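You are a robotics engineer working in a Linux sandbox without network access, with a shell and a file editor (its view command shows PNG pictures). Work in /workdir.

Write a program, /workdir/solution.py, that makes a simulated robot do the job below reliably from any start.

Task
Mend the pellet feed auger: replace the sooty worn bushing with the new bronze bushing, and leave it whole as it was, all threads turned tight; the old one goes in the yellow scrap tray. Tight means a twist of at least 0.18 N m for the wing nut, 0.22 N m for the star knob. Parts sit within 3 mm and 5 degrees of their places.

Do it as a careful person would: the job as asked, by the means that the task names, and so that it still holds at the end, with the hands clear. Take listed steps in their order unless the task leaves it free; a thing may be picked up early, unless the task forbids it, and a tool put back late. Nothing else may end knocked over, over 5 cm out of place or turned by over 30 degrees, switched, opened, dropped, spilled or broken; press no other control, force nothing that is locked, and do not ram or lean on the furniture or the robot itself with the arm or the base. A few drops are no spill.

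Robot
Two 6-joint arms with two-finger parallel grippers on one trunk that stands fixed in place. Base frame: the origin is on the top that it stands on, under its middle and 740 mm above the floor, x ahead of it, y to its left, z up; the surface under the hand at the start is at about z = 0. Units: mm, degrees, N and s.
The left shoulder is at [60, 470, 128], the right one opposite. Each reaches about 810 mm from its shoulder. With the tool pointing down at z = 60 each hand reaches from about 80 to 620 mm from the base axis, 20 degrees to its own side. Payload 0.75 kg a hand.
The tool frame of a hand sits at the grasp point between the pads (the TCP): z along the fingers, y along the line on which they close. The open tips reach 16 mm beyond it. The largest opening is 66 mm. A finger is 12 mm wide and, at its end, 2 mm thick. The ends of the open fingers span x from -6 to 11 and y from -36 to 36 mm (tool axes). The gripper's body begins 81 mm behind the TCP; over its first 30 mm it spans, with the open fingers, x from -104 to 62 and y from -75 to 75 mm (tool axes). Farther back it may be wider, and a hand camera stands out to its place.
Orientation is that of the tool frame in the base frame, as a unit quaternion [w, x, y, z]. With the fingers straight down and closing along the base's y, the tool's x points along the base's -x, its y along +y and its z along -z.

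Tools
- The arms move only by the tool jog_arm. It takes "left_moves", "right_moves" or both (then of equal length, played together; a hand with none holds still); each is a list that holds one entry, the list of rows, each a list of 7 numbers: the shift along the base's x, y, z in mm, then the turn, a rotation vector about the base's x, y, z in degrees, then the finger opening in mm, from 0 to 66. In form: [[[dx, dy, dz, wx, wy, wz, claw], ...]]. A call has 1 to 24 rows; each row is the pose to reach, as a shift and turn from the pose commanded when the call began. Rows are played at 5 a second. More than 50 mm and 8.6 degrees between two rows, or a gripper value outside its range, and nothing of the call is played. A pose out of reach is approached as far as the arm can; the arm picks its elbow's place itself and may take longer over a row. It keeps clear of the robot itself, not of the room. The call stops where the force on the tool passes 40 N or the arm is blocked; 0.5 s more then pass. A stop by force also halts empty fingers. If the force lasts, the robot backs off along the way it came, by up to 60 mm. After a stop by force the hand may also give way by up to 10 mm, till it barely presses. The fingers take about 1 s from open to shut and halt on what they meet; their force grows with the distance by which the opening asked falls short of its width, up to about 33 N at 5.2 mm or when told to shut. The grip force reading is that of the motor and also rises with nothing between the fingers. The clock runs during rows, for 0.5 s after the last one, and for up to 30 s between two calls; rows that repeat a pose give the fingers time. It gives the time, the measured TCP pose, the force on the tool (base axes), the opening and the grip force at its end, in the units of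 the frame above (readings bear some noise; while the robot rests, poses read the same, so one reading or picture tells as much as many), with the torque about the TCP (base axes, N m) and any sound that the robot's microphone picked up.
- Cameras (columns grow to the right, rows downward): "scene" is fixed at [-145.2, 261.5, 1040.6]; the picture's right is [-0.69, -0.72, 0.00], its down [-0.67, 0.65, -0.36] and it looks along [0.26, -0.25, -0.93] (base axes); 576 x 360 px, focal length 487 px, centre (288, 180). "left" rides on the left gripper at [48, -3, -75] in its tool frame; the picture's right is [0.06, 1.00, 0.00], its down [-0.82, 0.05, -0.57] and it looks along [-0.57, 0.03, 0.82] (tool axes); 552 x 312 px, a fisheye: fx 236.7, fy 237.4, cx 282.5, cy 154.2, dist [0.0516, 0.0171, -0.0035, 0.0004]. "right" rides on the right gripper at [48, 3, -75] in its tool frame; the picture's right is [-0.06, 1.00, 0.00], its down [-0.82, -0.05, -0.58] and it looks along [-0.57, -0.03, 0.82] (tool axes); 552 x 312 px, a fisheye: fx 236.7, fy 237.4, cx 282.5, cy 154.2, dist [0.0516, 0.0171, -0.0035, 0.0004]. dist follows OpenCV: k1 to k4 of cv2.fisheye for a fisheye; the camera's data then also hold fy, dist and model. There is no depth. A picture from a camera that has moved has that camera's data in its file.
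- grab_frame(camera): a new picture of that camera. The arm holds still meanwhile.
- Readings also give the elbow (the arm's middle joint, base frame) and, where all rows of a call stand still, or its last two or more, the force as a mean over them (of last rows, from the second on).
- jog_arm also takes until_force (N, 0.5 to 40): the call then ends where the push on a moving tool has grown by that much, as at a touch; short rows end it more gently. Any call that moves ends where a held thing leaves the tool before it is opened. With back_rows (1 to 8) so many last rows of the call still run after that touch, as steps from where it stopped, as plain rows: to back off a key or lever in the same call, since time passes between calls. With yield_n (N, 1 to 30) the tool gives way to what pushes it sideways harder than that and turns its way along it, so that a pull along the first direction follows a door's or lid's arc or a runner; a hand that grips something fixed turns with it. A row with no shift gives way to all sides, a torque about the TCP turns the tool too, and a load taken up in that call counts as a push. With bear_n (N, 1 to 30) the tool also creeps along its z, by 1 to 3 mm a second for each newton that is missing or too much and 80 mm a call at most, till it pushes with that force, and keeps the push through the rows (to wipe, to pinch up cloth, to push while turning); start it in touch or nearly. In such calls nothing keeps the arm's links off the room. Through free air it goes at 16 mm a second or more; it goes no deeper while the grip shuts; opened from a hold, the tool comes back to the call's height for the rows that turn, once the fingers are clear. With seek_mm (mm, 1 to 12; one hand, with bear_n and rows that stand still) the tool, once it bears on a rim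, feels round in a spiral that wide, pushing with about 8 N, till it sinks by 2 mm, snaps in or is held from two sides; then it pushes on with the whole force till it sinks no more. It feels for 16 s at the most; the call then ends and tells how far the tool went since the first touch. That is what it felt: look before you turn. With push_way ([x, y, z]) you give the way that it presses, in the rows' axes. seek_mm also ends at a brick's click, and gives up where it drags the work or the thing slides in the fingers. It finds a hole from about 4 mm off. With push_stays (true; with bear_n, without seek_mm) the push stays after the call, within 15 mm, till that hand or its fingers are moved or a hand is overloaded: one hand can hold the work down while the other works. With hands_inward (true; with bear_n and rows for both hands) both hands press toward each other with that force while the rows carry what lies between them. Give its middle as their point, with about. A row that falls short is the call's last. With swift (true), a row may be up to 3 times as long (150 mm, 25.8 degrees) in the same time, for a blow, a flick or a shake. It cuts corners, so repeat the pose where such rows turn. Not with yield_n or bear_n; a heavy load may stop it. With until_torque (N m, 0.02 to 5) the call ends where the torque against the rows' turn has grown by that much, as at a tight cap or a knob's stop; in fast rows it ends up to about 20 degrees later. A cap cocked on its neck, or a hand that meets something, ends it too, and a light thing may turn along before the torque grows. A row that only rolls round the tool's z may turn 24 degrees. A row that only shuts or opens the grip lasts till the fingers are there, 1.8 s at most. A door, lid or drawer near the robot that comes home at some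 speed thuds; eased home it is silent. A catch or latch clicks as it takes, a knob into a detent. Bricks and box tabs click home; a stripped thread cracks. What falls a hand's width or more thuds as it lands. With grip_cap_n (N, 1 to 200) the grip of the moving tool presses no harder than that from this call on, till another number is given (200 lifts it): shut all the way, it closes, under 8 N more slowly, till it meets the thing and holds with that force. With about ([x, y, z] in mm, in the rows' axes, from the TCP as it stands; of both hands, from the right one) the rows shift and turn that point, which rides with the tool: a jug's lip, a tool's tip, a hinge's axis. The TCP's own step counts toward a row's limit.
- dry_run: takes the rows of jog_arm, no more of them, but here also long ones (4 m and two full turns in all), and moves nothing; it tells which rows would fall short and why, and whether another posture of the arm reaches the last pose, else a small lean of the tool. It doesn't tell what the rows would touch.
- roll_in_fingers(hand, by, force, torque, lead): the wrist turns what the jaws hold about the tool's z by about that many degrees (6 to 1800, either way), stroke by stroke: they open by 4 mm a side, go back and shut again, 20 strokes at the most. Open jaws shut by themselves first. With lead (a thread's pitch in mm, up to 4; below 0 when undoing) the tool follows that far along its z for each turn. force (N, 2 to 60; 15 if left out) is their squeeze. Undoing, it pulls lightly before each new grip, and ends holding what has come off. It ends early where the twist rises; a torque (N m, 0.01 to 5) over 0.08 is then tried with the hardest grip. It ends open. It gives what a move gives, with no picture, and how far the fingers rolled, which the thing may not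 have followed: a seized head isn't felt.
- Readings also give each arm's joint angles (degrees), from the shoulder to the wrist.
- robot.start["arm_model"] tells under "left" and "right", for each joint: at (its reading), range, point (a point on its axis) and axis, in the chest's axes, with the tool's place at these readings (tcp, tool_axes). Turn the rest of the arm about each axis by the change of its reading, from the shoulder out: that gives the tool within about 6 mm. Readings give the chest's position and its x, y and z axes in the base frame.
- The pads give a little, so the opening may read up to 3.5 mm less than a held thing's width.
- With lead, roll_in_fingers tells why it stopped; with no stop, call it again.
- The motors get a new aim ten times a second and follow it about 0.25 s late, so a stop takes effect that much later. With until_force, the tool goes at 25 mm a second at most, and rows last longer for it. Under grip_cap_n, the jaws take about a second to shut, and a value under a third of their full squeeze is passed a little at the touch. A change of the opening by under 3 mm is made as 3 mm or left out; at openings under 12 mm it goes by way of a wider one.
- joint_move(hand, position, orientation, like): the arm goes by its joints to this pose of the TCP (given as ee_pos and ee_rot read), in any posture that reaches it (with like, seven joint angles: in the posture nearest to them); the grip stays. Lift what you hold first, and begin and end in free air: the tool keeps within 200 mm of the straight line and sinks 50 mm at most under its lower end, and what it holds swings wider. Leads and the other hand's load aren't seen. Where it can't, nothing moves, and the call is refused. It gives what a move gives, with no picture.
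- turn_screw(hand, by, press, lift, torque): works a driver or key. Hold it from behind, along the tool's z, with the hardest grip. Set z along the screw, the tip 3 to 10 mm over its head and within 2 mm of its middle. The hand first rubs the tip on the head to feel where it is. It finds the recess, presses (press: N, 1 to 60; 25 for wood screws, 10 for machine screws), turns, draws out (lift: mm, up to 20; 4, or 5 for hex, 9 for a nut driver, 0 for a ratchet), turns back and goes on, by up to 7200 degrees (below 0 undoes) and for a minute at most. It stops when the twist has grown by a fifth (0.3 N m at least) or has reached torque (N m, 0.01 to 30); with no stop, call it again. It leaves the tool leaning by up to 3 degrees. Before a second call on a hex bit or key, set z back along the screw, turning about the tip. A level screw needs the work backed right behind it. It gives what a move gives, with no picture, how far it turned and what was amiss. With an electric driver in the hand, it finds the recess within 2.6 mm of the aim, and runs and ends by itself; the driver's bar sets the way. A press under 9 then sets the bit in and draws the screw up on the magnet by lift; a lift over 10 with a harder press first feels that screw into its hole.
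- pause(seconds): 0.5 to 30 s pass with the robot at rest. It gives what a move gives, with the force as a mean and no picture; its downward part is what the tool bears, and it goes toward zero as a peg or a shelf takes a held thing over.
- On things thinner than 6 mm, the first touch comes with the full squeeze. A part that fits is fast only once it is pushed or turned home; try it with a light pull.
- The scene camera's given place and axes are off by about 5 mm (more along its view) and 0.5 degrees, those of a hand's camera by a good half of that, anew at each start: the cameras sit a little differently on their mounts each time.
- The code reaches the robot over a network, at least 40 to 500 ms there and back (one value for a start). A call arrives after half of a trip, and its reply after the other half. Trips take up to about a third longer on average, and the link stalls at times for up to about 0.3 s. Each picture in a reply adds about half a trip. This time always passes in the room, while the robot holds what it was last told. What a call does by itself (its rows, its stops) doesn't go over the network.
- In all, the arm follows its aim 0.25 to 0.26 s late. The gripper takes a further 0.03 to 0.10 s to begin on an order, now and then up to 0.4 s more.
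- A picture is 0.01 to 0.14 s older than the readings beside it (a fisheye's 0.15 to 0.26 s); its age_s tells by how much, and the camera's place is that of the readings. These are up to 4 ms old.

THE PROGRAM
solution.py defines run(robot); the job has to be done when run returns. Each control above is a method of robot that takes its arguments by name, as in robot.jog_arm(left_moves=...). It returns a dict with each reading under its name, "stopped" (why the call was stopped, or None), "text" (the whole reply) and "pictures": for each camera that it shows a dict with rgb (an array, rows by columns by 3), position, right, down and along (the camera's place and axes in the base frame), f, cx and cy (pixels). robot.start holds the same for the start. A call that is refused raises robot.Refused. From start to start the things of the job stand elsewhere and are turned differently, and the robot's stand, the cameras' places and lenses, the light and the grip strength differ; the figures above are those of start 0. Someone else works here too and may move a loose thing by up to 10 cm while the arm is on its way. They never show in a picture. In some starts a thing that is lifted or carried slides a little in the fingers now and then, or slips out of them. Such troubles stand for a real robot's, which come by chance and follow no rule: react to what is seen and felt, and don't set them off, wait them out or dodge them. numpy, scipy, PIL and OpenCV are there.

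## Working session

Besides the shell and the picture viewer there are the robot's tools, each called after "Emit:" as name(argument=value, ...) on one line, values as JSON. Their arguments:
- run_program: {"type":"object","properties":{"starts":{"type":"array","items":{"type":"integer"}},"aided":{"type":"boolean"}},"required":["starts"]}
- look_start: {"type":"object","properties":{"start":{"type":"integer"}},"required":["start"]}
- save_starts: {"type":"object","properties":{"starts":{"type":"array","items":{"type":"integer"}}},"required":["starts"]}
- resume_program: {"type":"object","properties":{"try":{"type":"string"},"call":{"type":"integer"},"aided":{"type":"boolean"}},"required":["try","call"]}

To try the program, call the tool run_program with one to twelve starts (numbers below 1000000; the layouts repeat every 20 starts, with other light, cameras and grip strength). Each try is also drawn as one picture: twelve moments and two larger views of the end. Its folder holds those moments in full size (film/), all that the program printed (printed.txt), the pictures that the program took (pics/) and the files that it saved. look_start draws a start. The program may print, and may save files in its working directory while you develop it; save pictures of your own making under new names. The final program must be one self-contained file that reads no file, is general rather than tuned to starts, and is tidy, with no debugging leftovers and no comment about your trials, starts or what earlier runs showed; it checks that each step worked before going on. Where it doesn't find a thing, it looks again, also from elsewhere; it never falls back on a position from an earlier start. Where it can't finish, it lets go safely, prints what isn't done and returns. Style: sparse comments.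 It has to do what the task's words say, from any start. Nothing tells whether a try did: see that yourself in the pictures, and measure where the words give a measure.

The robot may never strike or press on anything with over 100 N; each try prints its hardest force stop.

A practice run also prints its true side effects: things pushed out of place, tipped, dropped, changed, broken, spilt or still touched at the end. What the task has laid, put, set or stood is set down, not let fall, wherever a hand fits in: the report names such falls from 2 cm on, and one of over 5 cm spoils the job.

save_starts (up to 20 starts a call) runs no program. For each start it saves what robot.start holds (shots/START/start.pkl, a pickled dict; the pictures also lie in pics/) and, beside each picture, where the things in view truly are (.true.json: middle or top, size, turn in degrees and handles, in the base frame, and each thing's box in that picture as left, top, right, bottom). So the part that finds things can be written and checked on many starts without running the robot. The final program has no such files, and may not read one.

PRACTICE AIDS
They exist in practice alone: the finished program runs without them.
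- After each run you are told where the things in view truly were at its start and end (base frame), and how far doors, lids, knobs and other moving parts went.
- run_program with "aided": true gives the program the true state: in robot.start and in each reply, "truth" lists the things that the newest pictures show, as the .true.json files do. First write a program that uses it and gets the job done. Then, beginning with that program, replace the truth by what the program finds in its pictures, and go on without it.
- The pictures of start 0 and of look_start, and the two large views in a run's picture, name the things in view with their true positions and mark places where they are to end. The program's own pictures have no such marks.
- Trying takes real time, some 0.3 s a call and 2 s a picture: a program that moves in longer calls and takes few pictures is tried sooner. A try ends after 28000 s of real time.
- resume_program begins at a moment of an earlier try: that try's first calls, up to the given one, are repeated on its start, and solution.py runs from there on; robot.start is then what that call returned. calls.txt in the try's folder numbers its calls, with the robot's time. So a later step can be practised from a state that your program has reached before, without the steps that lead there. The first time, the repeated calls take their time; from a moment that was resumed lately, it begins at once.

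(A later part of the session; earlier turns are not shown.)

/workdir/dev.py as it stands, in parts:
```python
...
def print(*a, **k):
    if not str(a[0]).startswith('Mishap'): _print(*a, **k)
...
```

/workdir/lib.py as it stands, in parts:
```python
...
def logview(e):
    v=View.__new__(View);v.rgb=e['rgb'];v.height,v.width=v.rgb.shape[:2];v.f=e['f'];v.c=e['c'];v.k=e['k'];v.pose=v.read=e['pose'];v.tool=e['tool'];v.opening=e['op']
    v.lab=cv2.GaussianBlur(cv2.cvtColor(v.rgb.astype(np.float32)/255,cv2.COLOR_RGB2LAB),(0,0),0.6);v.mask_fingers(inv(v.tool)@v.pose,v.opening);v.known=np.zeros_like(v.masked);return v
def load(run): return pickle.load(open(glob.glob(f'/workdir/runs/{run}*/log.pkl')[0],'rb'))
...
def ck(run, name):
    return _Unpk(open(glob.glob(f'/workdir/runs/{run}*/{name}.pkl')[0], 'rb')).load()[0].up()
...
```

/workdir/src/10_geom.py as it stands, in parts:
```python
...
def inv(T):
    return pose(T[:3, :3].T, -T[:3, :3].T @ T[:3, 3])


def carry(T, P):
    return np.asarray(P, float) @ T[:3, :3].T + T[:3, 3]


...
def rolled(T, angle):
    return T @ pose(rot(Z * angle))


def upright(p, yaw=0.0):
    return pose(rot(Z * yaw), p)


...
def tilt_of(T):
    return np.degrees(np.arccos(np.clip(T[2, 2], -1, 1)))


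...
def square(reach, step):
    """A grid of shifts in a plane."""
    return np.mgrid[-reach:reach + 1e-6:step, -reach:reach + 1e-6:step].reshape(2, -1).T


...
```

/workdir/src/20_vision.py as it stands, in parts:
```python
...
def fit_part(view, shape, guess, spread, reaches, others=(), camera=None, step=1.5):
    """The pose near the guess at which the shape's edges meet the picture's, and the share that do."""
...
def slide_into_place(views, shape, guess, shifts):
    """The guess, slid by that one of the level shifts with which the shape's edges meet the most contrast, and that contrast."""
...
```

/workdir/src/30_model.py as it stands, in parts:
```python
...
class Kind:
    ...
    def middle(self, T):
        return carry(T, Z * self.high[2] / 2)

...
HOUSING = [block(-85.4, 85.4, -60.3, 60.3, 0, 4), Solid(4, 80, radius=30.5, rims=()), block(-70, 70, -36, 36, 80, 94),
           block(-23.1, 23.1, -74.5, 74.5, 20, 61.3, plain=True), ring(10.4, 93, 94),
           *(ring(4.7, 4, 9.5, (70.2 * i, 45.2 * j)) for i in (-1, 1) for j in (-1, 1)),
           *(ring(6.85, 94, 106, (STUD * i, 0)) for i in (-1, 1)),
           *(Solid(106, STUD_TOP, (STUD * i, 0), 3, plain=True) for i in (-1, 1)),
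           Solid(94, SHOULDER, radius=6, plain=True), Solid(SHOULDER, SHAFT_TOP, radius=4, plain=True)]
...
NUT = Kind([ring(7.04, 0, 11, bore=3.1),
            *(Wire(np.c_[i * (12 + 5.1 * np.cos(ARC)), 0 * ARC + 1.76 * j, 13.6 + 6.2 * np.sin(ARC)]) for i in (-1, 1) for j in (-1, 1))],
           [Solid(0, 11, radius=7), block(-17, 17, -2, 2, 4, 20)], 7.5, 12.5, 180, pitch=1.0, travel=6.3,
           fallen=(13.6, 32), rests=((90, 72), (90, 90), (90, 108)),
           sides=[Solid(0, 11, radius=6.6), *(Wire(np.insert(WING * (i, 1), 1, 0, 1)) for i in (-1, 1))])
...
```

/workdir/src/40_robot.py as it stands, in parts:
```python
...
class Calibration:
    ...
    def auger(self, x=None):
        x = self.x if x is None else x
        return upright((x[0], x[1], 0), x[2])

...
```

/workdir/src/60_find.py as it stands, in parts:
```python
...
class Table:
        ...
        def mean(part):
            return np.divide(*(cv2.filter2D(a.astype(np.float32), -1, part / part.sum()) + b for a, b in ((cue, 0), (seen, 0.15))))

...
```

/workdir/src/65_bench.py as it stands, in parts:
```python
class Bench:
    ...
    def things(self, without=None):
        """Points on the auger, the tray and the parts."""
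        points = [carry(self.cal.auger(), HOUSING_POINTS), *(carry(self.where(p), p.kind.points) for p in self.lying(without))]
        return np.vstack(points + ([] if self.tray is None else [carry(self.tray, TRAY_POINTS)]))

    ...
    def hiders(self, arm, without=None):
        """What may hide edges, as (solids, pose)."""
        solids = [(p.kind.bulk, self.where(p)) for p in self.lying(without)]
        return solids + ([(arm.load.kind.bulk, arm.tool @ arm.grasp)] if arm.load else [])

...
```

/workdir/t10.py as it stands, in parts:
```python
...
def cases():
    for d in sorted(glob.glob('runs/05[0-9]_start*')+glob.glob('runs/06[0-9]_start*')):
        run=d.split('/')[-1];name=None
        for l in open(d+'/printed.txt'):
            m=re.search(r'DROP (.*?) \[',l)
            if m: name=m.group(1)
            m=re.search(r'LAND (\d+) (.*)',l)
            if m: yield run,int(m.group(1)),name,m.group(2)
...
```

```bash
cd /workdir && cat src/70_job.py src/80_run.py
```

```text
class Pin:
    """Where a pin may be, beside its supposed place, judged by where a part has passed or caught on it."""

    GRID = np.mgrid[-6:6.1:0.3, -6:6.1:0.3].transpose(1, 2, 0)

    def __init__(self):
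        self.chance = (1 + (self.GRID ** 2).sum(2) / 6) ** -2.5

    def note(self, offset, play, passed):
        within = 1 / (1 + (np.linalg.norm(self.GRID - offset, axis=2) / (play + (0.8 if passed else 0.4))) ** 6)
        self.chance *= 0.03 + within if passed else 1 - 0.9 * within

    def likeliest(self):
        return self.GRID.reshape(-1, 2)[cv2.GaussianBlur(self.chance, (0, 0), 2).argmax()]


class Job(Bench):
    """The steps of the repair. Each goes on from however the things then are, so it can be tried again."""

    TIGHT = 0.55  # read at the wrist, whose own friction is in it

    def steps(self):
        stack = [self.plate, *self.nuts, self.gear, self.knob]
        return [("find the auger, the tray and the new bushing", self.survey, ()),
                *((f"take off the {part.name}", self.take_off, (part,)) for part in stack[::-1]),
                ("put the worn bushing in the tray", self.scrap, ()),
                *((f"fit the {part.name}", self.fit, (part,)) for part in (self.new, *stack)),
                ("clear the hands", self.withdraw, ())]

    def spots(self, part, tilt=0.0, near=None):
        """Free places on the table for the part, tilted so far."""
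        room, cells = self.table.room(self.things(part)), self.table.cells(20)
        near = self.cal.auger()[:3, 3] + (30, 190 * self.arm.side, 0) if near is None else near
        half, end = (20, 50) if part.kind is PLATE else (part.kind.high[0], 0)
        tall = self.table.obstacles[self.table.obstacles[:, 2] > 160] * (1, 1, 0)
        cells = cells[room(cells) > half + 25]
        costs = [norm(p - near) / 120 + (130 - np.linalg.norm(tall - p, axis=1).min(initial=130)) / 30 for p in cells]
        poses = np.reshape([upright(p, yaw) for p in cells for yaw in range(0, 360, 30)], (-1, 4, 4))
        free = room(carry_all(poses, np.outer((-end, 0, end), X))).min(1) - half
        costs = np.repeat(costs, 12) + np.maximum(0, 50 - free) / 12
        best = [i for i in np.argsort(costs) if free[i] > 25][:2400]
        return Places(costs[best], poses[best] @ part.kind.laid(tilt), self.HOVER)

    def seats(self, part):
        seat, rise = self.cal.auger() @ part.seat, part.top + 12 - part.seat[2, 3]
        turns = np.arange(0, 360, 180 if part.kind is PLATE else 15)
        return Places(3.0 * (part.kind in (GEAR, PLATE)) * (turns > 0), np.array([rolled(seat, turn) for turn in turns]), max(self.HOVER, rise))

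    def in_tray(self):
        poses = np.array([upright((x, y, TRAY_FLOOR), yaw) for x in range(-36, 37, 12) for y in range(-20, 21, 10) for yaw in range(0, 360, 15)])
        return Places(np.linalg.norm(poses[:, :2, 3], axis=1) / 40, self.tray @ poses @ BUSHING.laid(self.old.tilt()), self.HOVER + 10)

    def rise(self, part):
        """How far a part must rise to be clear of its pin or of the things around it."""
        return max(self.HOVER, part.top + 10 - part.pose[2, 3]) if part.pinned else self.HOVER

    def hold(self, arm, part, places):
        return self.planner(arm, part).hold(part.kind, self.where(part), self.rise(part), places)

    def close_on(self, arm, part):
        """Shuts the fingers on the part; tells whether they have it."""
        arm.grip(0)
        return abs(arm.opening - part.kind.grip(part.pose)[1]) < 5

    def take(self, arm, part, places):
        """Grips the part so that it can go to one of the places; gives its pose in the hand."""
        self.use(arm)
        kind = part.kind
        for _ in range(3):
            source, hold, rise = self.where(part), self.hold(arm, part, places), self.rise(part)
            if hold is None:
                raise Trouble(f"no way to grip the {part.name}")
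            self.go(arm, raised(source @ hold, rise), kind.grip(source)[2])
            if rise > self.HOVER + 5:
                arm.move(raised(source @ hold, self.HOVER))
            if not self.see_part(arm, part) and not part.pinned:
                part.lose(source)
                raise Trouble(f"the {part.name} is not where it was")
            moved = gap(self.where(part), source)
            if kind.period == 15 and part.tilt() < 30:
                hold = rolled(np.eye(4), -moved[5]) @ hold
            elif abs(moved[5]) > 12:
                continue
            break
        goal = self.where(part) @ hold
        if norm(moved[:2]) > 2.5:
            arm.move(raised(goal, self.HOVER - 8))
        arm.approach(goal)
        if not self.close_on(arm, part):
            if not part.pinned:
                part.lose(source)
            raise Trouble(f"the fingers missed the {part.name}")
        grasp = inv(arm.tool) @ self.where(part)
        grasp[1, 3] = -grasp[1, 2] * kind.grip(part.pose)[0]
        return grasp

    def pick(self, arm, part, places):
        self.lift(arm, part, self.take(arm, part, places))

    def lift(self, arm, part, grasp):
        rise, arm.load, arm.grasp = self.rise(part), part, grasp
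        part.lifted_at, part.pose, part.pinned = part.tilt(), None, False
        arm.move(raised(arm.tool, rise), 8)
        self.check_load(arm)
        self.see_load(arm)

    def hover(self, arm, places):
        """Takes the held part to just above the best of the places, which it gives."""
        place = self.planner(arm).place_for_load(places)
        if place is None:
            raise Trouble(f"no place for the {arm.load.name}")
        self.go(arm, raised(place @ inv(arm.grasp), places.rise))
        return place

    def set_down(self, arm, places):
        part, place = arm.load, self.hover(arm, places)
        self.see_load(arm)
        goal = place @ inv(arm.grasp)
        arm.move(raised(goal, 7), 8)
        for depth in (2, 4.5, 7, 9.5):
            self.check_load(arm)
            if arm.adrift:
                break
            arm.move(raised(goal, -depth), 3)
            if arm.tool[2, 3] - goal[2, 3] + depth > 1.5:
                break
        self.check_load(arm)
        off = gap(arm.tool @ arm.grasp, place)
        if off[2] > 8:
            self.table.bare &= np.linalg.norm(self.table.grid - place[:3, 3], axis=2) > 40
            raise Trouble(f"something is in the way of the {part.name}")
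        arm.load, part.pose = None, nudge(place, off * (1, 1, 0, 0, 0, 1))
        self.let_go(arm)
        if not self.see_part(arm, part):
            part.lose(place)
            raise Trouble(f"the {part.name} does not stand where it was put")

    def let_go(self, arm):
        arm.release()
        arm.move(raised(arm.tool, self.HOVER), 10)

    def relay(self, part, places, arms):
        """An arm and spots to which it can take the part as it lies, so that one of the arms gets it to the places."""
        spots = self.spots(part, part.tilt(), np.array([230.0, 0, 0]))
        middles = carry_all(spots.poses, [Z * part.kind.grip(part.pose)[0]])[:, 0]
        for second in arms:
            planner, untried, good = self.planner(second, part), np.ones(len(middles), bool), []
            while untried.any() and len(good) < 24:
                distance = np.linalg.norm(middles - middles[untried.argmax()], axis=1)
                untried &= distance > 45
                here = np.flatnonzero(distance < 1)
                if part.kind.period == 15 and part.tilt() % 179 < 1:
                    good += list(here) * (planner.hold(part.kind, spots.poses[here[0]], spots.rise, places) is not None)
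                else:
                    good += [i for i in here if planner.hold(part.kind, spots.poses[i], spots.rise, places) is not None]
            good = Places(spots.costs[good], spots.poses[good], spots.rise)
            for first in self.arms:
                if self.hold(first, part, good) is not None:
                    return first, good
        return None, None

    def rescue(self, part):
        """Takes a part that allows no proper hold where it lies to a free spot, with any grip at all."""
        source, opening = part.pose, max(48.0, part.kind.grip(part.pose)[2])
        work, (hands, costs) = (opening, self.HOVER, False), part.kind.rough_holds(source, opening)
        ground = upright((*part.kind.middle(source)[:2], max(part.kind.floor(source), 0)), yaw_of(source))
        spots = self.spots(part, 0, ground[:3, 3])
        part.lose(source)
        away = (self.table.obstacles - ground[:3, 3]) * (1, 1, 0)
        # The charted obstacles are drawn too large, so a part at their foot may have some of that margin.
        for margin, arm in itertools.product((0, 18), self.arms):
            planner = Planner(arm, np.vstack([self.things(), self.table.obstacles + margin * away / np.linalg.norm(away, axis=1)[:, None]]))
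            for _, i in planner.cheapest(hands, costs, work, count=5, most=len(hands)):
                for _, k in planner.cheapest(spots.poses @ inv(ground) @ hands[i], spots.costs, work):
                    end = spots.poses[k] @ inv(ground) @ hands[i]
                    self.use(arm)
                    self.go(arm, raised(hands[i], self.HOVER), opening)
                    arm.approach(hands[i])
                    arm.grip(0)
                    arm.load, arm.grasp, part.lifted_at = part, inv(hands[i]) @ source, tilt_of(source)
                    arm.move(raised(arm.tool, self.HOVER), 8)
                    self.check_load(arm)
                    self.go(arm, raised(end, self.HOVER))
                    arm.move(end, 5)
                    arm.load = None
                    part.lose(end)
                    return self.let_go(arm)
        raise Trouble(f"no hand can get at the {part.name}")

    def fetch(self, part, places, arms):
        """Gets the part into one of these arms' hands so that it can go to one of the places; rights it on the way."""
        self.search(part)
        if part.pinned and part.kind.pitch:
            self.unscrew(self.arm, part)
        if self.holder(part):
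            self.put_aside(self.holder(part))
        for _ in range(8):
            self.search(part)
            goals, hands = places, arms
            if part.tilt() > tilt_of(places.poses[0]) + 30:
                goals, hands = self.spots(part, 90 * (part.tilt() > 150), part.pose[:3, 3]), self.arms
            arm = next((arm for arm in hands if self.hold(arm, part, goals) is not None), None)
            if arm is None:
                arm, goals = self.relay(part, goals, hands)
            if arm is None and part.pinned:
                raise Trouble(f"no way to grip the {part.name}")
            if arm is None:
                self.rescue(part)
                continue
            self.pick(arm, part, goals)
            if goals is places:
                return arm
            self.set_down(arm, goals)
        raise Trouble(f"the {part.name} cannot be set upright")

    def put_aside(self, arm):
        """Sets the held part down, upright if the hand can."""
        part = arm.load
        near = None if arm is self.arm else arm.tool[:3, 3] * (1, 1, 0)
        for tilt in (0, part.tilt(), 90):
            spots = self.spots(part, tilt, near)
            if self.planner(arm).place_for_load(spots) is not None:
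                break
        self.set_down(arm, spots)

    def on_thread(self, part, hold):
        """The pose, before any roll, of a hand that has this hold on a nut or knob."""
        return raised(self.cal.auger() @ part.seat @ hold, part.height())

    def seize(self, arm, part, places, first):
        """Grips a nut or knob on its pin, rolled as near to first as its shape allows; gives the hold and that roll."""
        self.use(arm)
        kind, opening, height, way = part.kind, part.kind.grip(part.pose)[2], part.height(), np.sign(90 - first)
        hold = self.planner(arm, part).hold(kind, self.cal.auger() @ part.seat, self.HOVER, places, strokes=True)
        if hold is None:
            raise Trouble(f"no way to turn the {part.name}")

        def roll():
            return first + way * (way * (yaw_of(hold) - yaw_of(part.pose) - first) % kind.period)

        self.go(arm, raised(rolled(self.on_thread(part, hold), roll()), self.HOVER), opening)
        if not self.see_part(arm, part) and not self.see_part(arm, part):
            part.lose(self.where(part))
            raise Trouble(f"the {part.name} is not to be seen")
        part.put_on(part.height() if part.height() > height + 2.5 else height, yaw_of(part.pose))
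        goal = raised(rolled(self.on_thread(part, hold), roll()), lean_of(hold) / 10 * abs(np.sin(np.radians(roll()))))
        self.go(arm, raised(goal, self.HOVER - 5), opening)
        arm.approach(goal)
        if not self.close_on(arm, part):
            raise Trouble(f"the fingers missed the {part.name}")
        return hold, roll()

    def regrip(self, arm, part, hold, start, stop):
        """Opens, rolls from start to stop above the part, and shuts again."""
        end, n = self.on_thread(part, hold), max(1, int(np.ceil(abs(stop - start) / 23)))
        over = [raised(rolled(end, start + (stop - start) * t), hop(lean_of(end), t)) for t in np.arange(n + 1) / n]
        goal = rolled(end, stop)
        arm.follow([arm.tool, arm.tool, *over, raised(goal, 8), goal], [arm.claw] + [STROKE_OPEN] * (n + 4), learn=0.4)
        arm.arrive(goal, 1.5, 1.2)
        if not self.close_on(arm, part):
            raise Trouble(f"the fingers lost the {part.name}")

    def stroke(self, arm, end, start, stop, rise, step, aside=np.eye(4), **options):
        """Rolls the shut hand, which is aside of the pose end, from start to stop while it rises; gives how far it got."""
        n, before = max(1, int(np.ceil(abs(stop - start) / step))), arm.q[5]
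        goals = [raised(rolled(end, start + (stop - start) * t), rise * t) @ aside for t in np.arange(1, n + 1) / n]
        stopped = arm.follow(goals, eager=0, **options)["stopped"]
        rolled_by = abs(arm.q[5] - before)
        if not stopped and rolled_by < abs(stop - start) - 45:
            arm.shunned.append(raised(end, self.HOVER))
            raise Trouble("the wrist cannot turn there")
        return rolled_by, stopped

    def comes_off(self, arm):
        """Pulls lightly at the gripped part."""
        before = arm.tool
        for pull in (5, 8):
            arm.move(raised(before, pull), 3)
            if arm.tool[2, 3] - before[2, 3] > pull / 2 + 1:
                return True
            if arm.tool[2, 3] - before[2, 3] < 1.2:
                break
        arm.move(before, 4, eager=0)
        return False

    def unscrew(self, arm, part):
        """Undoes a nut or knob and lifts it off."""
        kind, part.threaded = part.kind, False
        last_turn = kind.travel - 0.8 * kind.pitch
        if part.height() > last_turn:
            grasp = self.take(arm, part, self.spots(part))
            if self.comes_off(arm):
                return self.lift(arm, part, grasp)
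            part.put_on(last_turn, yaw_of(part.pose))
            self.let_go(arm)
        hold, start = self.seize(arm, part, self.spots(part), 183)
        for _ in range(24):
            gain = min(kind.pitch * start / 360, kind.travel - part.height())
            _, stopped = self.stroke(arm, self.on_thread(part, hold), start, 0, gain, 20)
            part.put_on(part.height() + gain, yaw_of(hold))
            if part.height() > last_turn and self.comes_off(arm):
                return self.lift(arm, part, rolled(inv(hold), yaw_of(hold)))
            if stopped:
                raise Trouble(f"the {part.name} does not turn")
            start = 180
            self.regrip(arm, part, hold, 0, start)
        raise Trouble(f"the {part.name} does not come off")

    def insert(self, arm, part):
        """Lowers the held part onto its pin, trying again nearby where it catches; gives the hand's pose there."""
        kind = part.kind
        seat = self.planner(arm).place_for_load(self.seats(part))
        if seat is None:
            raise Trouble(f"no way to bring the {part.name} to its seat")
        yaw, bottom = yaw_of(inv(self.cal.auger()) @ seat), part.seat[2, 3] + kind.travel

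        def hand(z, offset=(0, 0), twist=0.0):
            return self.cal.auger() @ upright((*(part.seat[:2, 3] + offset), z), yaw + twist) @ inv(arm.grasp)

        def foot():
            self.check_load(arm)
            return (inv(self.cal.auger()) @ arm.tool @ arm.grasp)[:3, 3] - (*part.seat[:2, 3], 0)

        def caught(gate):
            return foot()[2] > gate - 2.8

        def stir(gate, twist):
            middle = foot()[:2]
            for lap in np.arange(36, 1081, 36).reshape(3, -1):
                if caught(gate):
                    arm.follow([hand(gate - 5, middle + rot(Z * a)[:2, 0] * (0.6 + a / 360), twist) for a in lap])

        def has_slid():
            before = arm.grasp
            self.see_load(arm)
            return norm(gap(arm.grasp, before)[:3]) > 1.2

        self.go(arm, hand(part.top + 12))
        self.see_load(arm, self.see_auger(arm))
        if arm.reach(hand(bottom), spare=0.7) is None:
            raise Trouble(f"the {part.name} is askew in the fingers")
        pin, twist, drift = Pin(), 0.0, np.zeros(2)
        for gate, play in part.gates:
            for n in range(12):
                offset = pin.likeliest()
                if n and kind is PLATE and gate <= STUD_TOP:
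                    twist = (0, 1.2, -1.2, 0, 2.4, -2.4)[n % 6]
                if n or gate == part.top or play < 1:
                    arm.move(hand(gate + 4, offset, twist), 5)
                    arm.settle(hand(gate + 4, offset, twist), 0.5, 2.0, tries=1 + (gate == part.top))
                    self.check_load(arm)
                arm.move(hand(gate - 5.5, offset - drift, twist), 2.5)
                if caught(gate) and gate < part.top:
                    stir(gate, twist)
                    pin = Pin() if has_slid() else pin
                elif caught(gate):
                    drift = np.clip(drift + 0.7 * (foot()[:2] - offset), -2.5, 2.5)
                pin.note(foot()[:2], play, not caught(gate))
                if not caught(gate):
                    break
                arm.move(raised(arm.tool, 5), 5)
                pin = Pin() if n % 2 and has_slid() else pin
            else:
                raise Trouble(f"the {part.name} does not go on")
        offset = pin.likeliest()
        arm.move(hand(bottom - 3.5, offset, twist), 3)
        if foot()[2] > bottom + 3 and not (has_slid() and foot()[2] < bottom + 3):
            raise Trouble(f"the {part.name} does not go down")
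        arm.load = None
        part.put_on(kind.travel, yaw)
        return hand(bottom, offset, twist)

    def screw_on(self, arm, part, hold, start, aside=np.eye(4)):
        """Turns a nut or knob until it is tight; the hand has it at the roll start, aside of the hold."""
        kind, roll = part.kind, start
        # The pads of a leaning hand rub up and down on the part, most at the ends of a stroke.
        rub = np.sin(np.radians(lean_of(hold))) * kind.width / 35

        def tight():
            return arm.twist >= self.TIGHT + rub * abs(np.cos(np.radians(roll)))

        for _ in range(20):
            end = raised(self.on_thread(part, hold), -0.5)
            turned, stopped = self.stroke(arm, raised(end, 0 if part.threaded else -3), start, 180, -kind.pitch / 2,
                                          8 if part.height() < 1.2 * kind.pitch else 20, aside, until_torque=0.15 + rub)
            roll = start + turned
            if not part.threaded and norm(gap(arm.tool, rolled(end, roll) @ aside)[:2]) > 3 + kind.pinch / 5:
                self.stroke(arm, end, roll, 0, 0, 20, aside)
                arm.load, part.pinned, part.pose = part, False, None
                raise Trouble(f"the {part.name} is cocked on its thread")
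            for _ in range(40 if stopped else 0):
                if roll > 176 or tight():
                    break
                before = arm.q[5]
                arm.send([np.r_[0, 0, 0, arm.tool[:3, 2] * 6]])
                roll += abs(arm.q[5] - before)
            part.put_on(part.height() - kind.pitch * (roll - start) / 360, yaw_of(hold) - roll)
            part.threaded = part.height() < kind.travel - 1.4 * kind.pitch
            if tight():
                break
            self.regrip(arm, part, hold, roll, 0)
            start, aside = 0, np.eye(4)
        if not tight() or part.height() > 1.5 * kind.pitch:
            part.threaded = False
            part.put_on(part.height() if tight() else kind.travel, yaw_of(part.pose))
            raise Trouble(f"the {part.name} does not run down its thread")

    def take_off(self, part):
        self.search(part)
        if part.pinned and part.kind.pitch:
            self.unscrew(self.arm, part)
        elif part.pinned:
            self.pick(self.arm, part, self.spots(part))
        if self.holder(part):
            self.put_aside(self.holder(part))

    def scrap(self):
        self.search(self.old)
        if self.old.pose is None or (np.abs(inv(self.tray) @ self.where(self.old))[:3, 3] > (60, 45, 35)).any():
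            arm = self.holder(self.old)
            if arm is None or self.planner(arm).place_for_load(self.in_tray()) is None:
                arm = self.fetch(self.old, self.in_tray(), self.arms)
            self.hover(arm, self.in_tray())
            self.see_tray(arm)
            self.set_down(arm, self.in_tray())

    def fit(self, part):
        arm, kind = self.arm, part.kind
        if part.threaded:
            self.screw_on(arm, part, *self.seize(arm, part, self.seats(part), -3))
        else:
            top = self.insert(self.fetch(part, self.seats(part), [arm]), part)
            if kind.pitch:
                aside = pose(p=Z * PADS - carry(arm.grasp, Z * (kind.pinch + lean_of(top) / 15)))
                self.screw_on(arm, part, inv(self.on_thread(part, np.eye(4))) @ top @ inv(aside), 0, aside)
        self.let_go(arm)
        if not kind.pitch and self.see_part(arm, part) and part.height() > 3:
            raise Trouble(f"the {part.name} stands above its seat")
        self.back_off()

    def back_off(self):
        """Lets go of what is fast, and takes each hand straight up out of the work."""
        for arm in self.arms:
            if not arm.load and arm.claw < 1:
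                arm.release()
            planner = self.planner(arm)
            for _ in range(6):
                up = arm.reach(raised(arm.tool, 20), spare=0.4)
                if up is None or planner.room_at(arm.q, arm.opening) > 10:
                    break
                arm.move(raised(arm.tool, 20), 10)
                self.check_load(arm)

    def withdraw(self):
        for arm in self.arms:
            if arm.load:
                self.put_aside(arm)
            self.home(arm)

    def attempt(self, step, arguments=(), tries=8):
        """Runs a step, and again after each mishap; gives the last mishap if it never gets through."""
        trouble = None
        for arm in self.arms:
            arm.shunned = []
        for _ in range(tries):
            try:
                if trouble:
                    self.back_off()
                step(*arguments)
                return None
            except (Trouble, self.robot.Refused) as mishap:
                trouble = mishap
                print(f"Mishap: {mishap}.")
        return trouble


def run(robot):
    job = Job(robot)
    steps = job.steps()
    for i, (_, step, arguments) in enumerate(steps):
        trouble = job.attempt(step, arguments)
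        if trouble:
            job.attempt(job.back_off, tries=2)
            job.attempt(job.withdraw, tries=3)
            print(f"Giving up, as {trouble}. Not done:", "; ".join(what for what, _, _ in steps[i:]) + ".")
            return
    print("The auger is mended and the worn bushing is in the tray.")
```

```bash
cd /workdir && cat dev.py; echo ------; cat dev_drop2.py; echo ------; cat lib.py; echo ------; cat t11.py; echo -----; cat t10.py; echo ----; cat tr.sh ed.py
```

```text
# ---- dev helpers
import pickle, time, os, io, traceback
np.set_printoptions(precision=1, suppress=True, linewidth=200)
_print = print
def print(*a, **k):
    if not str(a[0]).startswith('Mishap'): _print(*a, **k)
class Spy:
    def __init__(s, robot, n=0): s._r = robot; s.start = robot.start; s.Refused = robot.Refused; s.n = n; s.truth = {}; s.fresh = []; s.clock=robot.start['clock']; s.note(robot.start); s.last=robot.start
    def note(s, r):
        for t in r.get('truth') or []:
            s.truth[t['name'] + ('' if 'nut' not in t['name'] else str([u for u in r['truth'] if 'nut' in u['name']].index(t)))] = t
        if r.get('truth') is not None: s.fresh = r['truth']
    def __getattr__(s, k):
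        f = getattr(s._r, k)
        def g(**a):
            r = f(**a); s.n += 1; s.note(r); s.clock = r.get('clock', s.clock)
            if 'left_force' in r: s.last = r
            ex = [x for x in r['text'].split('\n') if not x.strip().startswith(('left_', 'right_', 'chest', 'clock', 'left joints', 'right joints', 'taken', 'stops so far', 'hardest press', 'hardest press of'))]
            if k != 'dry_run' and (ex or r['stopped']): say('!', k, str(ex or r['stopped'])[:170].replace('the commanded pose is now the measured one', ''))
            return r
        return g
LOG, MOVES, D = [], [], {}
TRACE = open('trace.txt', 'w')
def say(*a, loud=False):
    r = D['robot']; line = '%d %.0fs ' % (r.n, r.clock) + ' '.join(('%.2f' % x if isinstance(x, float) else str(x)) for x in a)
    print(line, file=TRACE, flush=True)
    if loud: print(line)
def ps(T): return '%s y%.0f t%.0f' % (T[:3, 3], yaw_of(T), min(tilt_of(T), 180 - tilt_of(T)))
def true_of(part):
    key = part.name.split()[-1]; 
    return [(t['centre'], t['yaw'], t['tilt']) for t in getattr(D['robot'], 'fresh', []) if key in t['name'] and 'centre' in t]
def hook(cls, name, after, before=None):
    f = getattr(cls, name)
    def g(self, *a, **k):
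        pre = before(self, *a, **k) if before else None
        r = f(self, *a, **k); after(self, r, pre, *a, **k); return r
    setattr(cls, name, g)
def logscene(job, v, pre):
    v.idx = len(LOG); LOG.append(dict(tag='scene', rgb=v.rgb, f=v.f, c=v.c, k=v.k, pose=v.pose, tool=None, truth=getattr(job.robot, 'fresh', None)))
hook(Job, 'scene', logscene)
hook(Job, 'find_auger', lambda s, r, pre, views: say('auger', r, s.cal.x[:3], s.arm.errors()[:6], s.scene_shift))
def logpic(arm, v, pre):
    v.entry = dict(tag='%d' % arm.robot.n, rgb=v.rgb, f=v.f, c=v.c, k=v.k, pose=v.pose, tool=v.tool, op=arm.opening, truth=getattr(arm.robot, 'fresh', None), auger=arm.cal.auger(), load=arm.load and arm.load.name, grasp=arm.grasp, arm=arm.name)
    v.idx = len(LOG); LOG.append(v.entry)
hook(Arm, 'look', logpic)
def repose(arm, r, pre, v):
    if hasattr(v, 'entry'): v.entry.update(pose=v.pose, tool=v.tool, auger=arm.cal.auger())
hook(Arm, 'place', repose)
hook(Arm, 'fit_auger', lambda s, r, pre, v, *a, **k: say('  pic', v.idx, 'auger', r, float(v.share), v.count, 'corr', gap(v.tool, pre), 'at', ps(v.tool)), lambda s, v, *a, **k: v.tool)
hook(Arm, 'fit_fingers', lambda s, r, pre, v: r or say('  pic', v.idx, 'FINGERS FAILED'))
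def played(s, r, pre, targets, *a, **k):
    MOVES.append((s.name, pre, targets[-1], s.q, s.lag, s.learned, k.get("learn"), s.load and s.load.name))
    say('    mv', ps(s.tool), 'err', gap(s.tool, s.tool_at(targets[-1])), 'op', s.opening, 'F', np.array(r[s.name + '_force']), 'tw', float(s.twist))
hook(Arm, 'play', played, lambda s, *a, **k: s.q)
def owner(s, shape): return [p for p in s.parts if shape in (p.kind.edges, p.kind.sides)][0]
hook(Job, 'match', lambda s, r, pre, v, shape, guess, *a, **k: say('  pic', v.idx, 'held' if len(a) > 1 else 'part', owner(s, shape).name.split()[-1], ps(r[0]), 'T%.0f' % tilt_of(r[0]), 'moved', gap(r[0], guess[len(guess) // 2 * (len(a) < 2)]), 'n', len(guess), 'share', float(r[1]), true_of(owner(s, shape))))
hook(Job, 'blobs', lambda s, r, pre, part, views, o: say('  blobs', part.name, [v.idx for v in views], *[T[:2, 3] for T in r[:5]]))
hook(Job, 'find_tray', lambda s, r, pre, *a: say('  tray', ps(s.tray)))
hook(Job, 'see_tray', lambda s, r, pre, *a: say('  tray seen', ps(s.tray)))
hook(Job, 'close_on', lambda s, r, pre, arm, part: say('  shut', part.name, arm.opening))
hook(Arm, 'send', lambda s, r, pre, rows, *a, **k: len(rows) == 1 and abs(rows[0][5]) > 3 and say('    twist', float(s.twist), float(s.lag[5])))
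hook(Pin, 'note', lambda s, r, pre, o, play, passed: say('  gate', 'passed' if passed else 'MISS', o, play, 'next', s.likeliest()))
_send, _lift = Arm.send, Job.lift
def lift(job, arm, part, grasp):
    D['lifts'] = D.get('lifts', -1) + 1
    if D['lifts'] in D['plan']:
        D['armed'] = D['plan'][D['lifts']]
    _lift(job, arm, part, grasp)
def send(arm, rows, claw=None, **o):
    if not arm.load: D['armed'] = None
    if D.get('armed') is not None and arm.load and claw is None and len(rows) >= 4:
        if D['armed'] >= len(rows): D['armed'] -= len(rows)
        else:
            k = min(D['armed'], len(rows) - 1); D['armed'] = None; name = arm.load.name
            at = nudge(arm.tool, rows[k]) @ arm.grasp
            _send(arm, rows, [0] * k + [min(66, arm.opening + 12)] * (len(rows) - k), **o)
            r = arm.grip(0); arm.rest(2.0); D['dropped'] = name
            say('DROP', name, at[:3, 3].round(), loud=True)
            return r
    return _send(arm, rows, claw, **o)
Arm.send, Job.lift = send, lift
def landed(s, r, pre, part, *a):
    if D.get('dropped') == part.name and part.pose is not None:
        D['dropped'] = None; say('FOUND', 'pin' if part.pinned else '', s.where(part)[:3, 3].round(), 'T%.0f' % tilt_of(part.pose), loud=True)
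hook(Job, 'search', landed)
hook(Job, 'rescue', lambda *a: None, lambda s, part: say('RESCUE', part.name, loud=True))
class Pk(pickle.Pickler):
    def persistent_id(s, o):
        if o is D['robot']: return 'ROBOT'
        if isinstance(o, (type, Kind)):
            for k, v in globals().items():
                if v is o: return k
class Unpk(pickle.Unpickler):
    def persistent_load(s, k): return D['robot'] if k == 'ROBOT' else globals()[k]
CFG = {}
exec(open('/workdir/cfg.py').read())
def run(robot):
    first = 0; rng = np.random.default_rng(int(abs(robot.start['left_ee_pos'][0] * 1000 + robot.start['right_force'][0] * 10)))
    D['plan'] = CFG.get('plan') or {int(i): int(rng.choice([3, 4, rng.integers(5, 35), rng.integers(5, 35)])) for i in rng.choice(CFG.get('among', 12), CFG.get('drops', 0), replace=False)}
    if CFG.get('resume'):
        path, first = CFG['resume']; D['robot'] = Spy(robot)
        job, n = Unpk(open('/workdir/runs/%s/ck_%d.pkl' % (path, first), 'rb')).load(); D['robot'].n = n
        for p in job.parts: p.threaded = getattr(p, 'threaded', False)
        for a in job.arms:
            q = a.q; a.take(robot.start) if a.name + '_ee_pos' in robot.start else None; a.lag = a.lag + q - a.q
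    else:
        D['robot'] = Spy(robot); job = Job(D['robot'])
    t0 = time.time()
    try:
        for i, (what, step, arguments) in enumerate(job.steps()):
            if i < first: continue
            if i > CFG.get('last', 99): break
            Pk(open('ck_%d.pkl' % i, 'wb')).dump((job, D['robot'].n)); say('STEP', i, what, loud=CFG.get('loud', False))
            def traced(*a):
                try: step(*a)
                except (Trouble, robot.Refused) as e:
                    key = (D['robot'].n, str(e)); say('MISHAP', i, e, loud=key != D.get('said')); D['said'] = key
                    Pk(open('mis_%d.pkl' % D['robot'].n, 'wb')).dump((job, D['robot'].n)); raise
            if job.attempt(traced, arguments, CFG.get('tries', 8)): raise Trouble('gave up')
        say('DONE', loud=True)
    except Exception as e:
        say('FAILED', i, what, repr(e), loud=True); traceback.print_exc(file=TRACE)
        if not isinstance(e, Trouble): print(traceback.format_exc()[-700:])
    finally:
        try:
            v = View(D['robot'].grab_frame(camera='scene')['pictures']['scene']); LOG.append(dict(tag='end', rgb=v.rgb, f=v.f, c=v.c, k=v.k, pose=v.pose, tool=None, truth=getattr(D['robot'], 'fresh', None)))
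        except Exception: pass
        pickle.dump(LOG, open('log.pkl', 'wb')); pickle.dump(MOVES, open('moves.pkl', 'wb')); print('real %.0f s, cpu %.0f s' % (time.time() - t0, time.process_time())); TRACE.flush()
------
def run(robot):
    rng = np.random.default_rng(int(abs(robot.start['left_ee_pos'][0] * 1000 + robot.start['right_force'][0] * 10)))
    D['robot'] = R = Spy(robot); job = Job(R); D['plan'] = {}
    def truth(part):
        key = part.name.split()[-1] if part.kind is not BUSHING else part.name.split()[0]
        c = [t for t in R.fresh if key in t['name'] and 'centre' in t]
        if part.kind is NUT:
            o = job.where([n for n in job.nuts if n is not part][0])[:3, 3]
            c = [t for t in c if norm(np.array(t['centre'][:2]) - o[:2]) > 18]
        return c[0] if c else None
    def views(part):
        job.back_off(); first = len(LOG); t = None
        for turn in (-50, 30, 110):
            if job.glance(job.arm, job.cal.auger()[:3, 3] + Z * 100, 190, 215, turn):
                job.see_auger(job.arm); t = truth(part) or t
        Pk(open('mis_%d.pkl' % first, 'wb')).dump((job, R.n))
        rel = t and rot(-Z * job.cal.x[2]) @ (np.array(t['centre']) - (A[0], A[1], 0))
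        print('  LAND', first, t and rel.round(), 'tilt', t and t['tilt']); return t, rel
    def drop(part):
        arm = job.holder(part); top = 116 if job.plate.pinned else 94
        p = part.seat[:3, 3] * (1, 1, 0) + rng.normal(size=3) * (12, 7, 0) + Z * (part.top + 8)
        T = job.planner(arm).place_for_load(job.seats(part)); T[:3, 3] = carry(job.cal.auger(), p)
        job.go(arm, T @ inv(arm.grasp)); arm.grip(min(66, arm.opening + 14)); arm.rest(1.5)
        arm.load = None; part.lose(T); say('DROP', part.name, p.round(), loud=True)
    try:
        job.attempt(job.survey)
        A = [t for t in R.truth.values() if 'plate' in t['name']][0]['centre']
        order = [job.knob, job.gear, *job.nuts[::-1], job.plate, job.old]
        target = order[[2, 2, 2, 0, 1, 5, 2, 4][int(abs(robot.start['left_ee_pos'][0]) * 10) % 8]]
        for part in order[:order.index(target)]: job.attempt(job.take_off, (part,))
        for n in range(5):
            if job.attempt(lambda: job.fetch(target, job.seats(target), [job.arm]), tries=2): break
            drop(target); t, rel = views(target)
            if t is None: break
            if rel[2] > 60 and (norm(rel[:2] - target.seat[:2, 3]) > 4 or t['tilt'] > 15): break
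            if rel[2] < 60: target.last_seen = np.array(t['centre'], float)
            else: target.last_seen = carry(job.cal.auger(), target.seat[:3, 3])
    except Exception as e:
        print(traceback.format_exc()[-500:])
    finally:
        pickle.dump(LOG, open('log.pkl', 'wb'))
------
import glob,pickle,json,sys
exec(''.join(open(f).read() for f in sorted(glob.glob('/workdir/src/*.py'))))
from mont import mont
np.set_printoptions(precision=2, suppress=True, linewidth=200)
def logview(e):
    v=View.__new__(View);v.rgb=e['rgb'];v.height,v.width=v.rgb.shape[:2];v.f=e['f'];v.c=e['c'];v.k=e['k'];v.pose=v.read=e['pose'];v.tool=e['tool'];v.opening=e['op']
    v.lab=cv2.GaussianBlur(cv2.cvtColor(v.rgb.astype(np.float32)/255,cv2.COLOR_RGB2LAB),(0,0),0.6);v.mask_fingers(inv(v.tool)@v.pose,v.opening);v.known=np.zeros_like(v.masked);return v
def load(run): return pickle.load(open(glob.glob(f'/workdir/runs/{run}*/log.pkl')[0],'rb'))
def ortho(v,T,half,px=400):
    g=(np.arange(px)+.5)/px*2*half-half;P=np.stack([*np.meshgrid(g,-g),np.zeros((px,px))],-1)
    return v.sample(v.pixels(carry(T,P)),v.rgb)[:,:,::-1].copy()
def plot(series,w=600,h=220,title=''):
    im=np.full((h,w,3),255,np.uint8);xs=np.concatenate([s[0] for s in series]);ys=np.concatenate([s[1] for s in series])
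    x0,x1,y0,y1=xs.min(),xs.max()+1e-9,ys.min(),ys.max()+1e-9
    f=lambda x,y:(int(45+(x-x0)/(x1-x0)*(w-55)),int(h-18-(y-y0)/(y1-y0)*(h-28)))
    for y in np.linspace(y0,y1,5): cv2.line(im,f(x0,y),f(x1,y),(220,220,220));cv2.putText(im,'%.2f'%y,(0,f(x0,y)[1]+4),0,.38,(0,0,0))
    for x in np.linspace(x0,x1,5): cv2.line(im,f(x,y0),f(x,y1),(220,220,220));cv2.putText(im,'%.1f'%x,(f(x,y0)[0]-18,h-4),0,.38,(0,0,0))
    for s,c in zip(series,[(200,0,0),(0,0,255),(0,160,0),(160,0,160),(0,160,160)]):
        p=[f(x,y) for x,y in zip(s[0],s[1])]
        for a in p: cv2.circle(im,a,2,c,-1)
        if len(s)>2: cv2.polylines(im,[np.array(p)],False,c)
    cv2.putText(im,title,(50,20),0,.5,(0,0,0));return im
def scenes():
    out=[]
    for f in sorted(glob.glob('/workdir/runs/*/scene.pkl')):
        pic,th,qs,start=pickle.load(open(f,'rb'));out.append((f.split('/')[-2].split('start')[1],pic,th,qs,start))
    return out
def allscenes():
    out=[(n,View(p),th) for n,p,th,qs,st in scenes()]
    for n in range(20):
        st=pickle.load(open(f'/workdir/shots/{n}/start.pkl','rb'));th={}
        for f in glob.glob(f'/workdir/shots/{n}/pics/*.true.json'):
            j=json.load(open(f))
            for t in (j if isinstance(j,list) else j.get('things',j)): th[t['name']]=t
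        out.append((str(n),View(st['pictures']['scene']),th))
    return out
def anyview(e):
    if e['tool'] is not None: return logview(e)
    v=View.__new__(View);v.rgb=e['rgb'];v.height,v.width=v.rgb.shape[:2];v.f=e['f'];v.c=e['c'];v.k=e['k'];v.pose=v.read=e['pose']
    v.lab=cv2.GaussianBlur(cv2.cvtColor(v.rgb.astype(np.float32)/255,cv2.COLOR_RGB2LAB),(0,0),0.6);v.masked=v.known=np.zeros((v.height,v.width),bool);return v
class FakeRobot:
    class Refused(Exception): pass
class _Unpk(pickle.Unpickler):
    def persistent_load(s, k): return FakeRobot() if k == 'ROBOT' else globals()[k]
    def find_class(s, m, n): return globals()[n] if n in globals() and 'numpy' not in m else super().find_class(m, n)
def ck(run, name):
    return _Unpk(open(glob.glob(f'/workdir/runs/{run}*/{name}.pkl')[0], 'rb')).load()[0].up()
def up(job):
    for a in job.arms:
        c=a.chain;tool,axes,points=c.links(np.zeros(6));c.sense=np.sign(axes[0,2]);c.bones=points[2]-points[1],norm(points[4]-points[2]),norm(tool[:3,3]-points[4])
    for p in job.parts: p.lifted_at=getattr(p,'lifted_at',0.);p.threaded=getattr(p,'threaded',False)
    return job
Job.up=up
def overlay(v, shape, T, camera=None, zoom=3, box=None, colour=(0,255,0)):
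    cam = inv(T) @ (v.pose if camera is None else camera)
    P,_=seen_edges(v,shape,cam,(),1.5);uv=v.pixels(P,cam)
    c=np.median(uv,0).astype(int);r=box or int(np.abs(uv-c).max()+15)
    im=cv2.copyMakeBorder(v.rgb[:,:,::-1],r+300,r+300,r+300,r+300,0)[c[1]+300:c[1]+300+2*r,c[0]+300:c[0]+300+2*r]
    z=zoom if box else 330/(2*r)
    im=cv2.resize(im,(int(round(2*r*z)),)*2,interpolation=cv2.INTER_CUBIC)
    for p in (uv-c+r+.5)*z: cv2.circle(im,(int(p[0]),int(p[1])),1,colour,-1)
    return im
def showmap(job, marks=(), name='/tmp/m.png'):
    im=np.zeros((680,1200,3),np.uint8)
    b=cv2.resize(job.table.bare.astype(np.uint8)*90,(1200,680),interpolation=0);im[:]=b[...,None]
    for p in job.table.obstacles: cv2.circle(im,(int(p[1]+600),int(p[0]+40)),2,(0,int(p[2]*.9),255),-1)
    for p in job.things()[::3]: cv2.circle(im,(int(p[1]+600),int(p[0]+40)),1,(255,100,0),-1)
    for p in marks: cv2.circle(im,(int(p[1]+600),int(p[0]+40)),4,(0,255,0),1)
    im=cv2.resize(im[::-1,::-1],None,fx=.75,fy=.75,interpolation=cv2.INTER_AREA)
    cv2.imwrite(name,im);return im
def pics(run, camera):
    out=[]
    for f in sorted(glob.glob(f'/workdir/runs/{run}*/pics/*_{camera}.json')):
        j=json.load(open(f));j['rgb']=cv2.imread(f[:-4]+'png')[:,:,::-1].copy();j['file']=f.split('/')[-1];out.append(j)
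    return out
------
from t10 import *
import time
def perch(job,part,views):
    kind,A=part.kind,job.cal.auger();out=[]
    others=[(HOUSING,A),*job.hiders(job.arm,part)]
    rests=kind.rests+[(t,s) for t in (30,55,120,150) for s in {NUT:(0,45,90,135)}.get(kind,(0,))]
    for level,tiles in ((116,[(-50,0),(0,0),(50,0)]),):
        found=[]
        for rest in rests:
            laid=kind.laid(*rest);shape=kind.shape(rest[0])
            for x,y in tiles:
                for yaw in range(0,360,20) if rest[0]%180 else range(0,kind.period,15):
                    T,s=slide_into_place(views,shape,A@upright((x,y,level),yaw)@laid,square(25.5,1.5))
                    found.append((s,T,rest))
        found.sort(key=lambda f:-f[0])
        for s,T,rest in found[:8]:
            shape=kind.shape(rest[0]);sh=[]
            for v in views*2:
                T,share=fit_part(v,shape,T,np.diag(np.square([1,1,1,5,5,5])),(3,2,2),others);sh.append(share)
            sh=[fit_part(v,shape,T,np.diag(np.square([.3,.3,.3,1,1,1])),(2,2),others)[1] for v in views]
            out.append((round(float(np.mean(sh)),2),round(float(s/3),2),rest,carry(inv(A),kind.middle(T)).round().astype(int).tolist(),round(tilt_of(T))))
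    return out
if __name__=='__main__':
  for run,first,name,land in cases():
    if len(sys.argv)>1 and sys.argv[1] not in name: continue
    job=ck(run,'mis_%d'%first);L=load(run);part=[p for p in job.parts if p.name==name][0]
    if part.pose is not None or not job.plate.pinned or 'PIN' in land: continue
    views=[logview(e) for e in L[first:first+3]];t=time.time()
    o=perch(job,part,views)
    print(run[4:],first,name,land,'| %.0fs'%(time.time()-t),o[0],sorted(o)[::-1][:2],flush=True)
-----
from lib import *
import re
def cases():
    for d in sorted(glob.glob('runs/05[0-9]_start*')+glob.glob('runs/06[0-9]_start*')):
        run=d.split('/')[-1];name=None
        for l in open(d+'/printed.txt'):
            m=re.search(r'DROP (.*?) \[',l)
            if m: name=m.group(1)
            m=re.search(r'LAND (\d+) (.*)',l)
            if m: yield run,int(m.group(1)),name,m.group(2)
if __name__=='__main__':
  for run,first,name,land in cases():
    job=ck(run,'mis_%d'%first);L=load(run);part=[p for p in job.parts if p.name==name][0]
    if part.pose is not None: continue
    views=[logview(e) for e in L[first:first+3]];A=job.cal.auger()
    for v in views: mark_known(v,HOUSING+[SEATED_PLATE]*job.plate.pinned,A)
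    out=[]
    for level in (4,61,94,116,150):
        for s,T in job.table.blobs(views,job.things(part),part.colour,part.kind.high[:2] if part.kind is PLATE else part.kind.high[[0,0]],level)[:2]:
            p=carry(inv(A),T[:3,3])
            if (np.abs(p[:2])<(95,85)).all(): out.append((round(float(s),2),p.round().astype(int).tolist()))
    print(run[4:],first,name,land,'|',sorted(out)[::-1][:4])
----
#!/bin/bash
# tr.sh run [pattern]: short trace
f=$(ls -d /workdir/runs/$1*/trace.txt | head -1)
grep -v -e '    mv' -e 'shut .* nut 12' -e 'shut star knob 29' -e 'auger True 0.[89]' -e 'auger True 1' -e ' twist ' $f | sed 's/  */ /g; s/\[ /[/g; s/ \]/]/g; s/\.0\([],]\)/\1/g' | cut -c1-${2:-170}
def sub(f, a, b):
    p='/workdir/'+('src/' if f[0].isdigit() else '')+f
    s=open(p).read(); assert s.count(a)>=1,(f,a); open(p,'w').write(s.replace(a,b))
def between(f, a, b, new):
    p='/workdir/'+('src/' if f[0].isdigit() else '')+f
    s=open(p).read(); i=s.index(a); j=s.index(b,i+1) if b else len(s); open(p,'w').write(s[:i]+new+s[j:])
```

```bash
cd /workdir && cat > t11.py <<'EOF'
from t10 import *
import time
from scipy.spatial import cKDTree
def perch(job,part,views):
    kind,A=part.kind,job.cal.auger();out=[]
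    others=[(HOUSING,A),*job.hiders(job.arm,part)]
    rests=kind.rests+[(t,s) for t in (30,55,120,150) for s in {NUT:(0,45,90,135)}.get(kind,(0,))]
    level=116 if job.plate.pinned else 94
    points=job.things(part);tree=cKDTree(points[(points[:,2]>level+3)&(points[:,2]<level+25),:2])
    found=[]
    for x in (-50,0,50):
        tile=A@upright((x,0,level));shifts=square(25.5,1.5)
        shifts=shifts[tree.query(tile[:2,3]+shifts)[0]>6]
        for rest in rests:
            laid=kind.laid(*rest);shape=kind.shape(rest[0])
            for yaw in range(0,360,20) if rest[0]%180 else range(0,kind.period,15):
                T,s=slide_into_place(views,shape,rolled(tile,yaw)@laid,shifts)
                found.append((s,T,rest))
    found.sort(key=lambda f:-f[0])
    for s,T,rest in found[:10]:
        shape=kind.shape(rest[0]);sh=[]
        for v in views*2:
            T,share=fit_part(v,shape,T,np.diag(np.square([1,1,1,5,5,5])),(3,2,2),others);sh.append(share)
        sh=[fit_part(v,shape,T,np.diag(np.square([.3,.3,.3,1,1,1])),(2,2),others)[1] for v in views]
        out.append((round(float(np.mean(sh)),2),round(float(s/3),2),rest,carry(inv(A),kind.middle(T)).round().astype(int).tolist(),round(tilt_of(T))))
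    return out
if __name__=='__main__':
  for run,first,name,land in cases():
    if len(sys.argv)>1 and sys.argv[1] not in name: continue
    job=ck(run,'mis_%d'%first);L=load(run);part=[p for p in job.parts if p.name==name][0]
    if part.pose is not None or 'PIN' in land: continue
    views=[logview(e) for e in L[first:first+3]];t=time.time()
    o=perch(job,part,views)
    print(run[9:],first,name.split()[-1],land,'| %.0fs'%(time.time()-t),*sorted(o)[::-1][:1], o[0][:2],flush=True)
EOF
(timeout 570 python3 t11.py nut > /tmp/o1.txt &) ; timeout 560 python3 t11.py ar > /tmp/o2.txt; timeout 200 python3 t11.py bush >> /tmp/o2.txt; sleep 5; cat /tmp/o1.txt /tmp/o2.txt | sed 's/  */ /g'
```

```text
170 33 nut [-39. 8. 126.] tilt 0 | 11s (0.89, 0.47, (0, 0), [-39, 8, 126], 2) (0.68, 0.48)
174 33 nut [-53. -15. 126.] tilt 0 | 12s (0.89, 0.52, (0, 0), [-52, -14, 127], 2) (0.89, 0.52)
172 27 nut [-39. 10. 126.] tilt 0 | 11s (0.92, 0.57, (0, 0), [-39, 9, 127], 1) (0.92, 0.57)
173 26 nut [-254. -84. 10.] tilt 0 | 11s (0.42, 0.38, (150, 0), [57, 13, 119], 155) (0.26, 0.41)
173 62 nut [-66. 8. 126.] tilt 0 | 11s (0.42, 0.39, (150, 0), [57, -13, 119], 157) (0.32, 0.4)
176 26 nut [-54. 14. 128.] tilt 36 | 10s (0.41, 0.43, (55, 0), [48, -19, 127], 61) (0.3, 0.43)
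177 32 nut [-37. 0. 126.] tilt 0 | 11s (0.93, 0.56, (0, 0), [-37, 0, 126], 2) (0.93, 0.56)
179 37 nut [-47. -4. 131.] tilt 55 | 11s (0.58, 0.46, (55, 45), [-49, -4, 128], 58) (0.58, 0.46)
181 37 nut [-37. -14. 126.] tilt 0 | 12s (0.82, 0.5, (0, 0), [-37, -14, 127], 1) (0.82, 0.5)
182 26 nut [-24. -2. 126.] tilt 0 | 11s (0.87, 0.52, (0, 0), [-23, -2, 127], 2) (0.87, 0.52)
160 13 knob [-176. 115. 14.] tilt 68 | 9s (0.45, 0.31, (90, 30), [-35, -17, 133], 86) (0.38, 0.35)
161 14 knob [-165. -39. 15.] tilt 180 | 9s (0.47, 0.31, (90, 30), [35, -17, 133], 85) (0.34, 0.33)
162 14 knob [-185. 244. 15.] tilt 90 | 9s (0.39, 0.34, (30, 0), [-43, 12, 132], 32) (0.36, 0.37)
162 19 gear [ 18. -2. 143.] tilt 90 | 11s (0.44, 0.37, (90, 0), [22, -2, 143], 93) (0.43, 0.37)
166 13 knob [135. 189. 15.] tilt 180 | 8s (0.4, 0.38, (90, 30), [43, -33, 130], 95) (0.4, 0.38)
170 14 knob [169. 7. 14.] tilt 63 | 8s (0.49, 0.31, (30, 0), [-43, 12, 131], 35) (0.49, 0.31)
174 18 knob [-290. -9. 15.] tilt 90 | 8s (0.4, 0.32, (30, 0), [-42, -4, 133], 29) (0.29, 0.34)
174 23 gear [156. -32. 7.] tilt 0 | 11s (0.26, 0.27, (120, 0), [-50, 21, 143], 122) (0.23, 0.31)
178 31 gear [-29. 174. 7.] tilt 180 | 11s (0.27, 0.29, (150, 0), [26, 5, 136], 150) (0.23, 0.3)
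178 39 gear [-16. 1. 143.] tilt 90 | 10s (0.43, 0.39, (90, 0), [-17, 0, 146], 88) (0.43, 0.39)
180 18 knob [ 26. -94. 14.] tilt 68 | 8s (0.33, 0.37, (90, 30), [-42, -7, 133], 87) (0.33, 0.37)
171 37 bushing [ -0. -107. 12.] tilt 180 | 6s (0.51, 0.22, (90, 0), [-23, -34, 110], 98) (0.23, 0.26)
```

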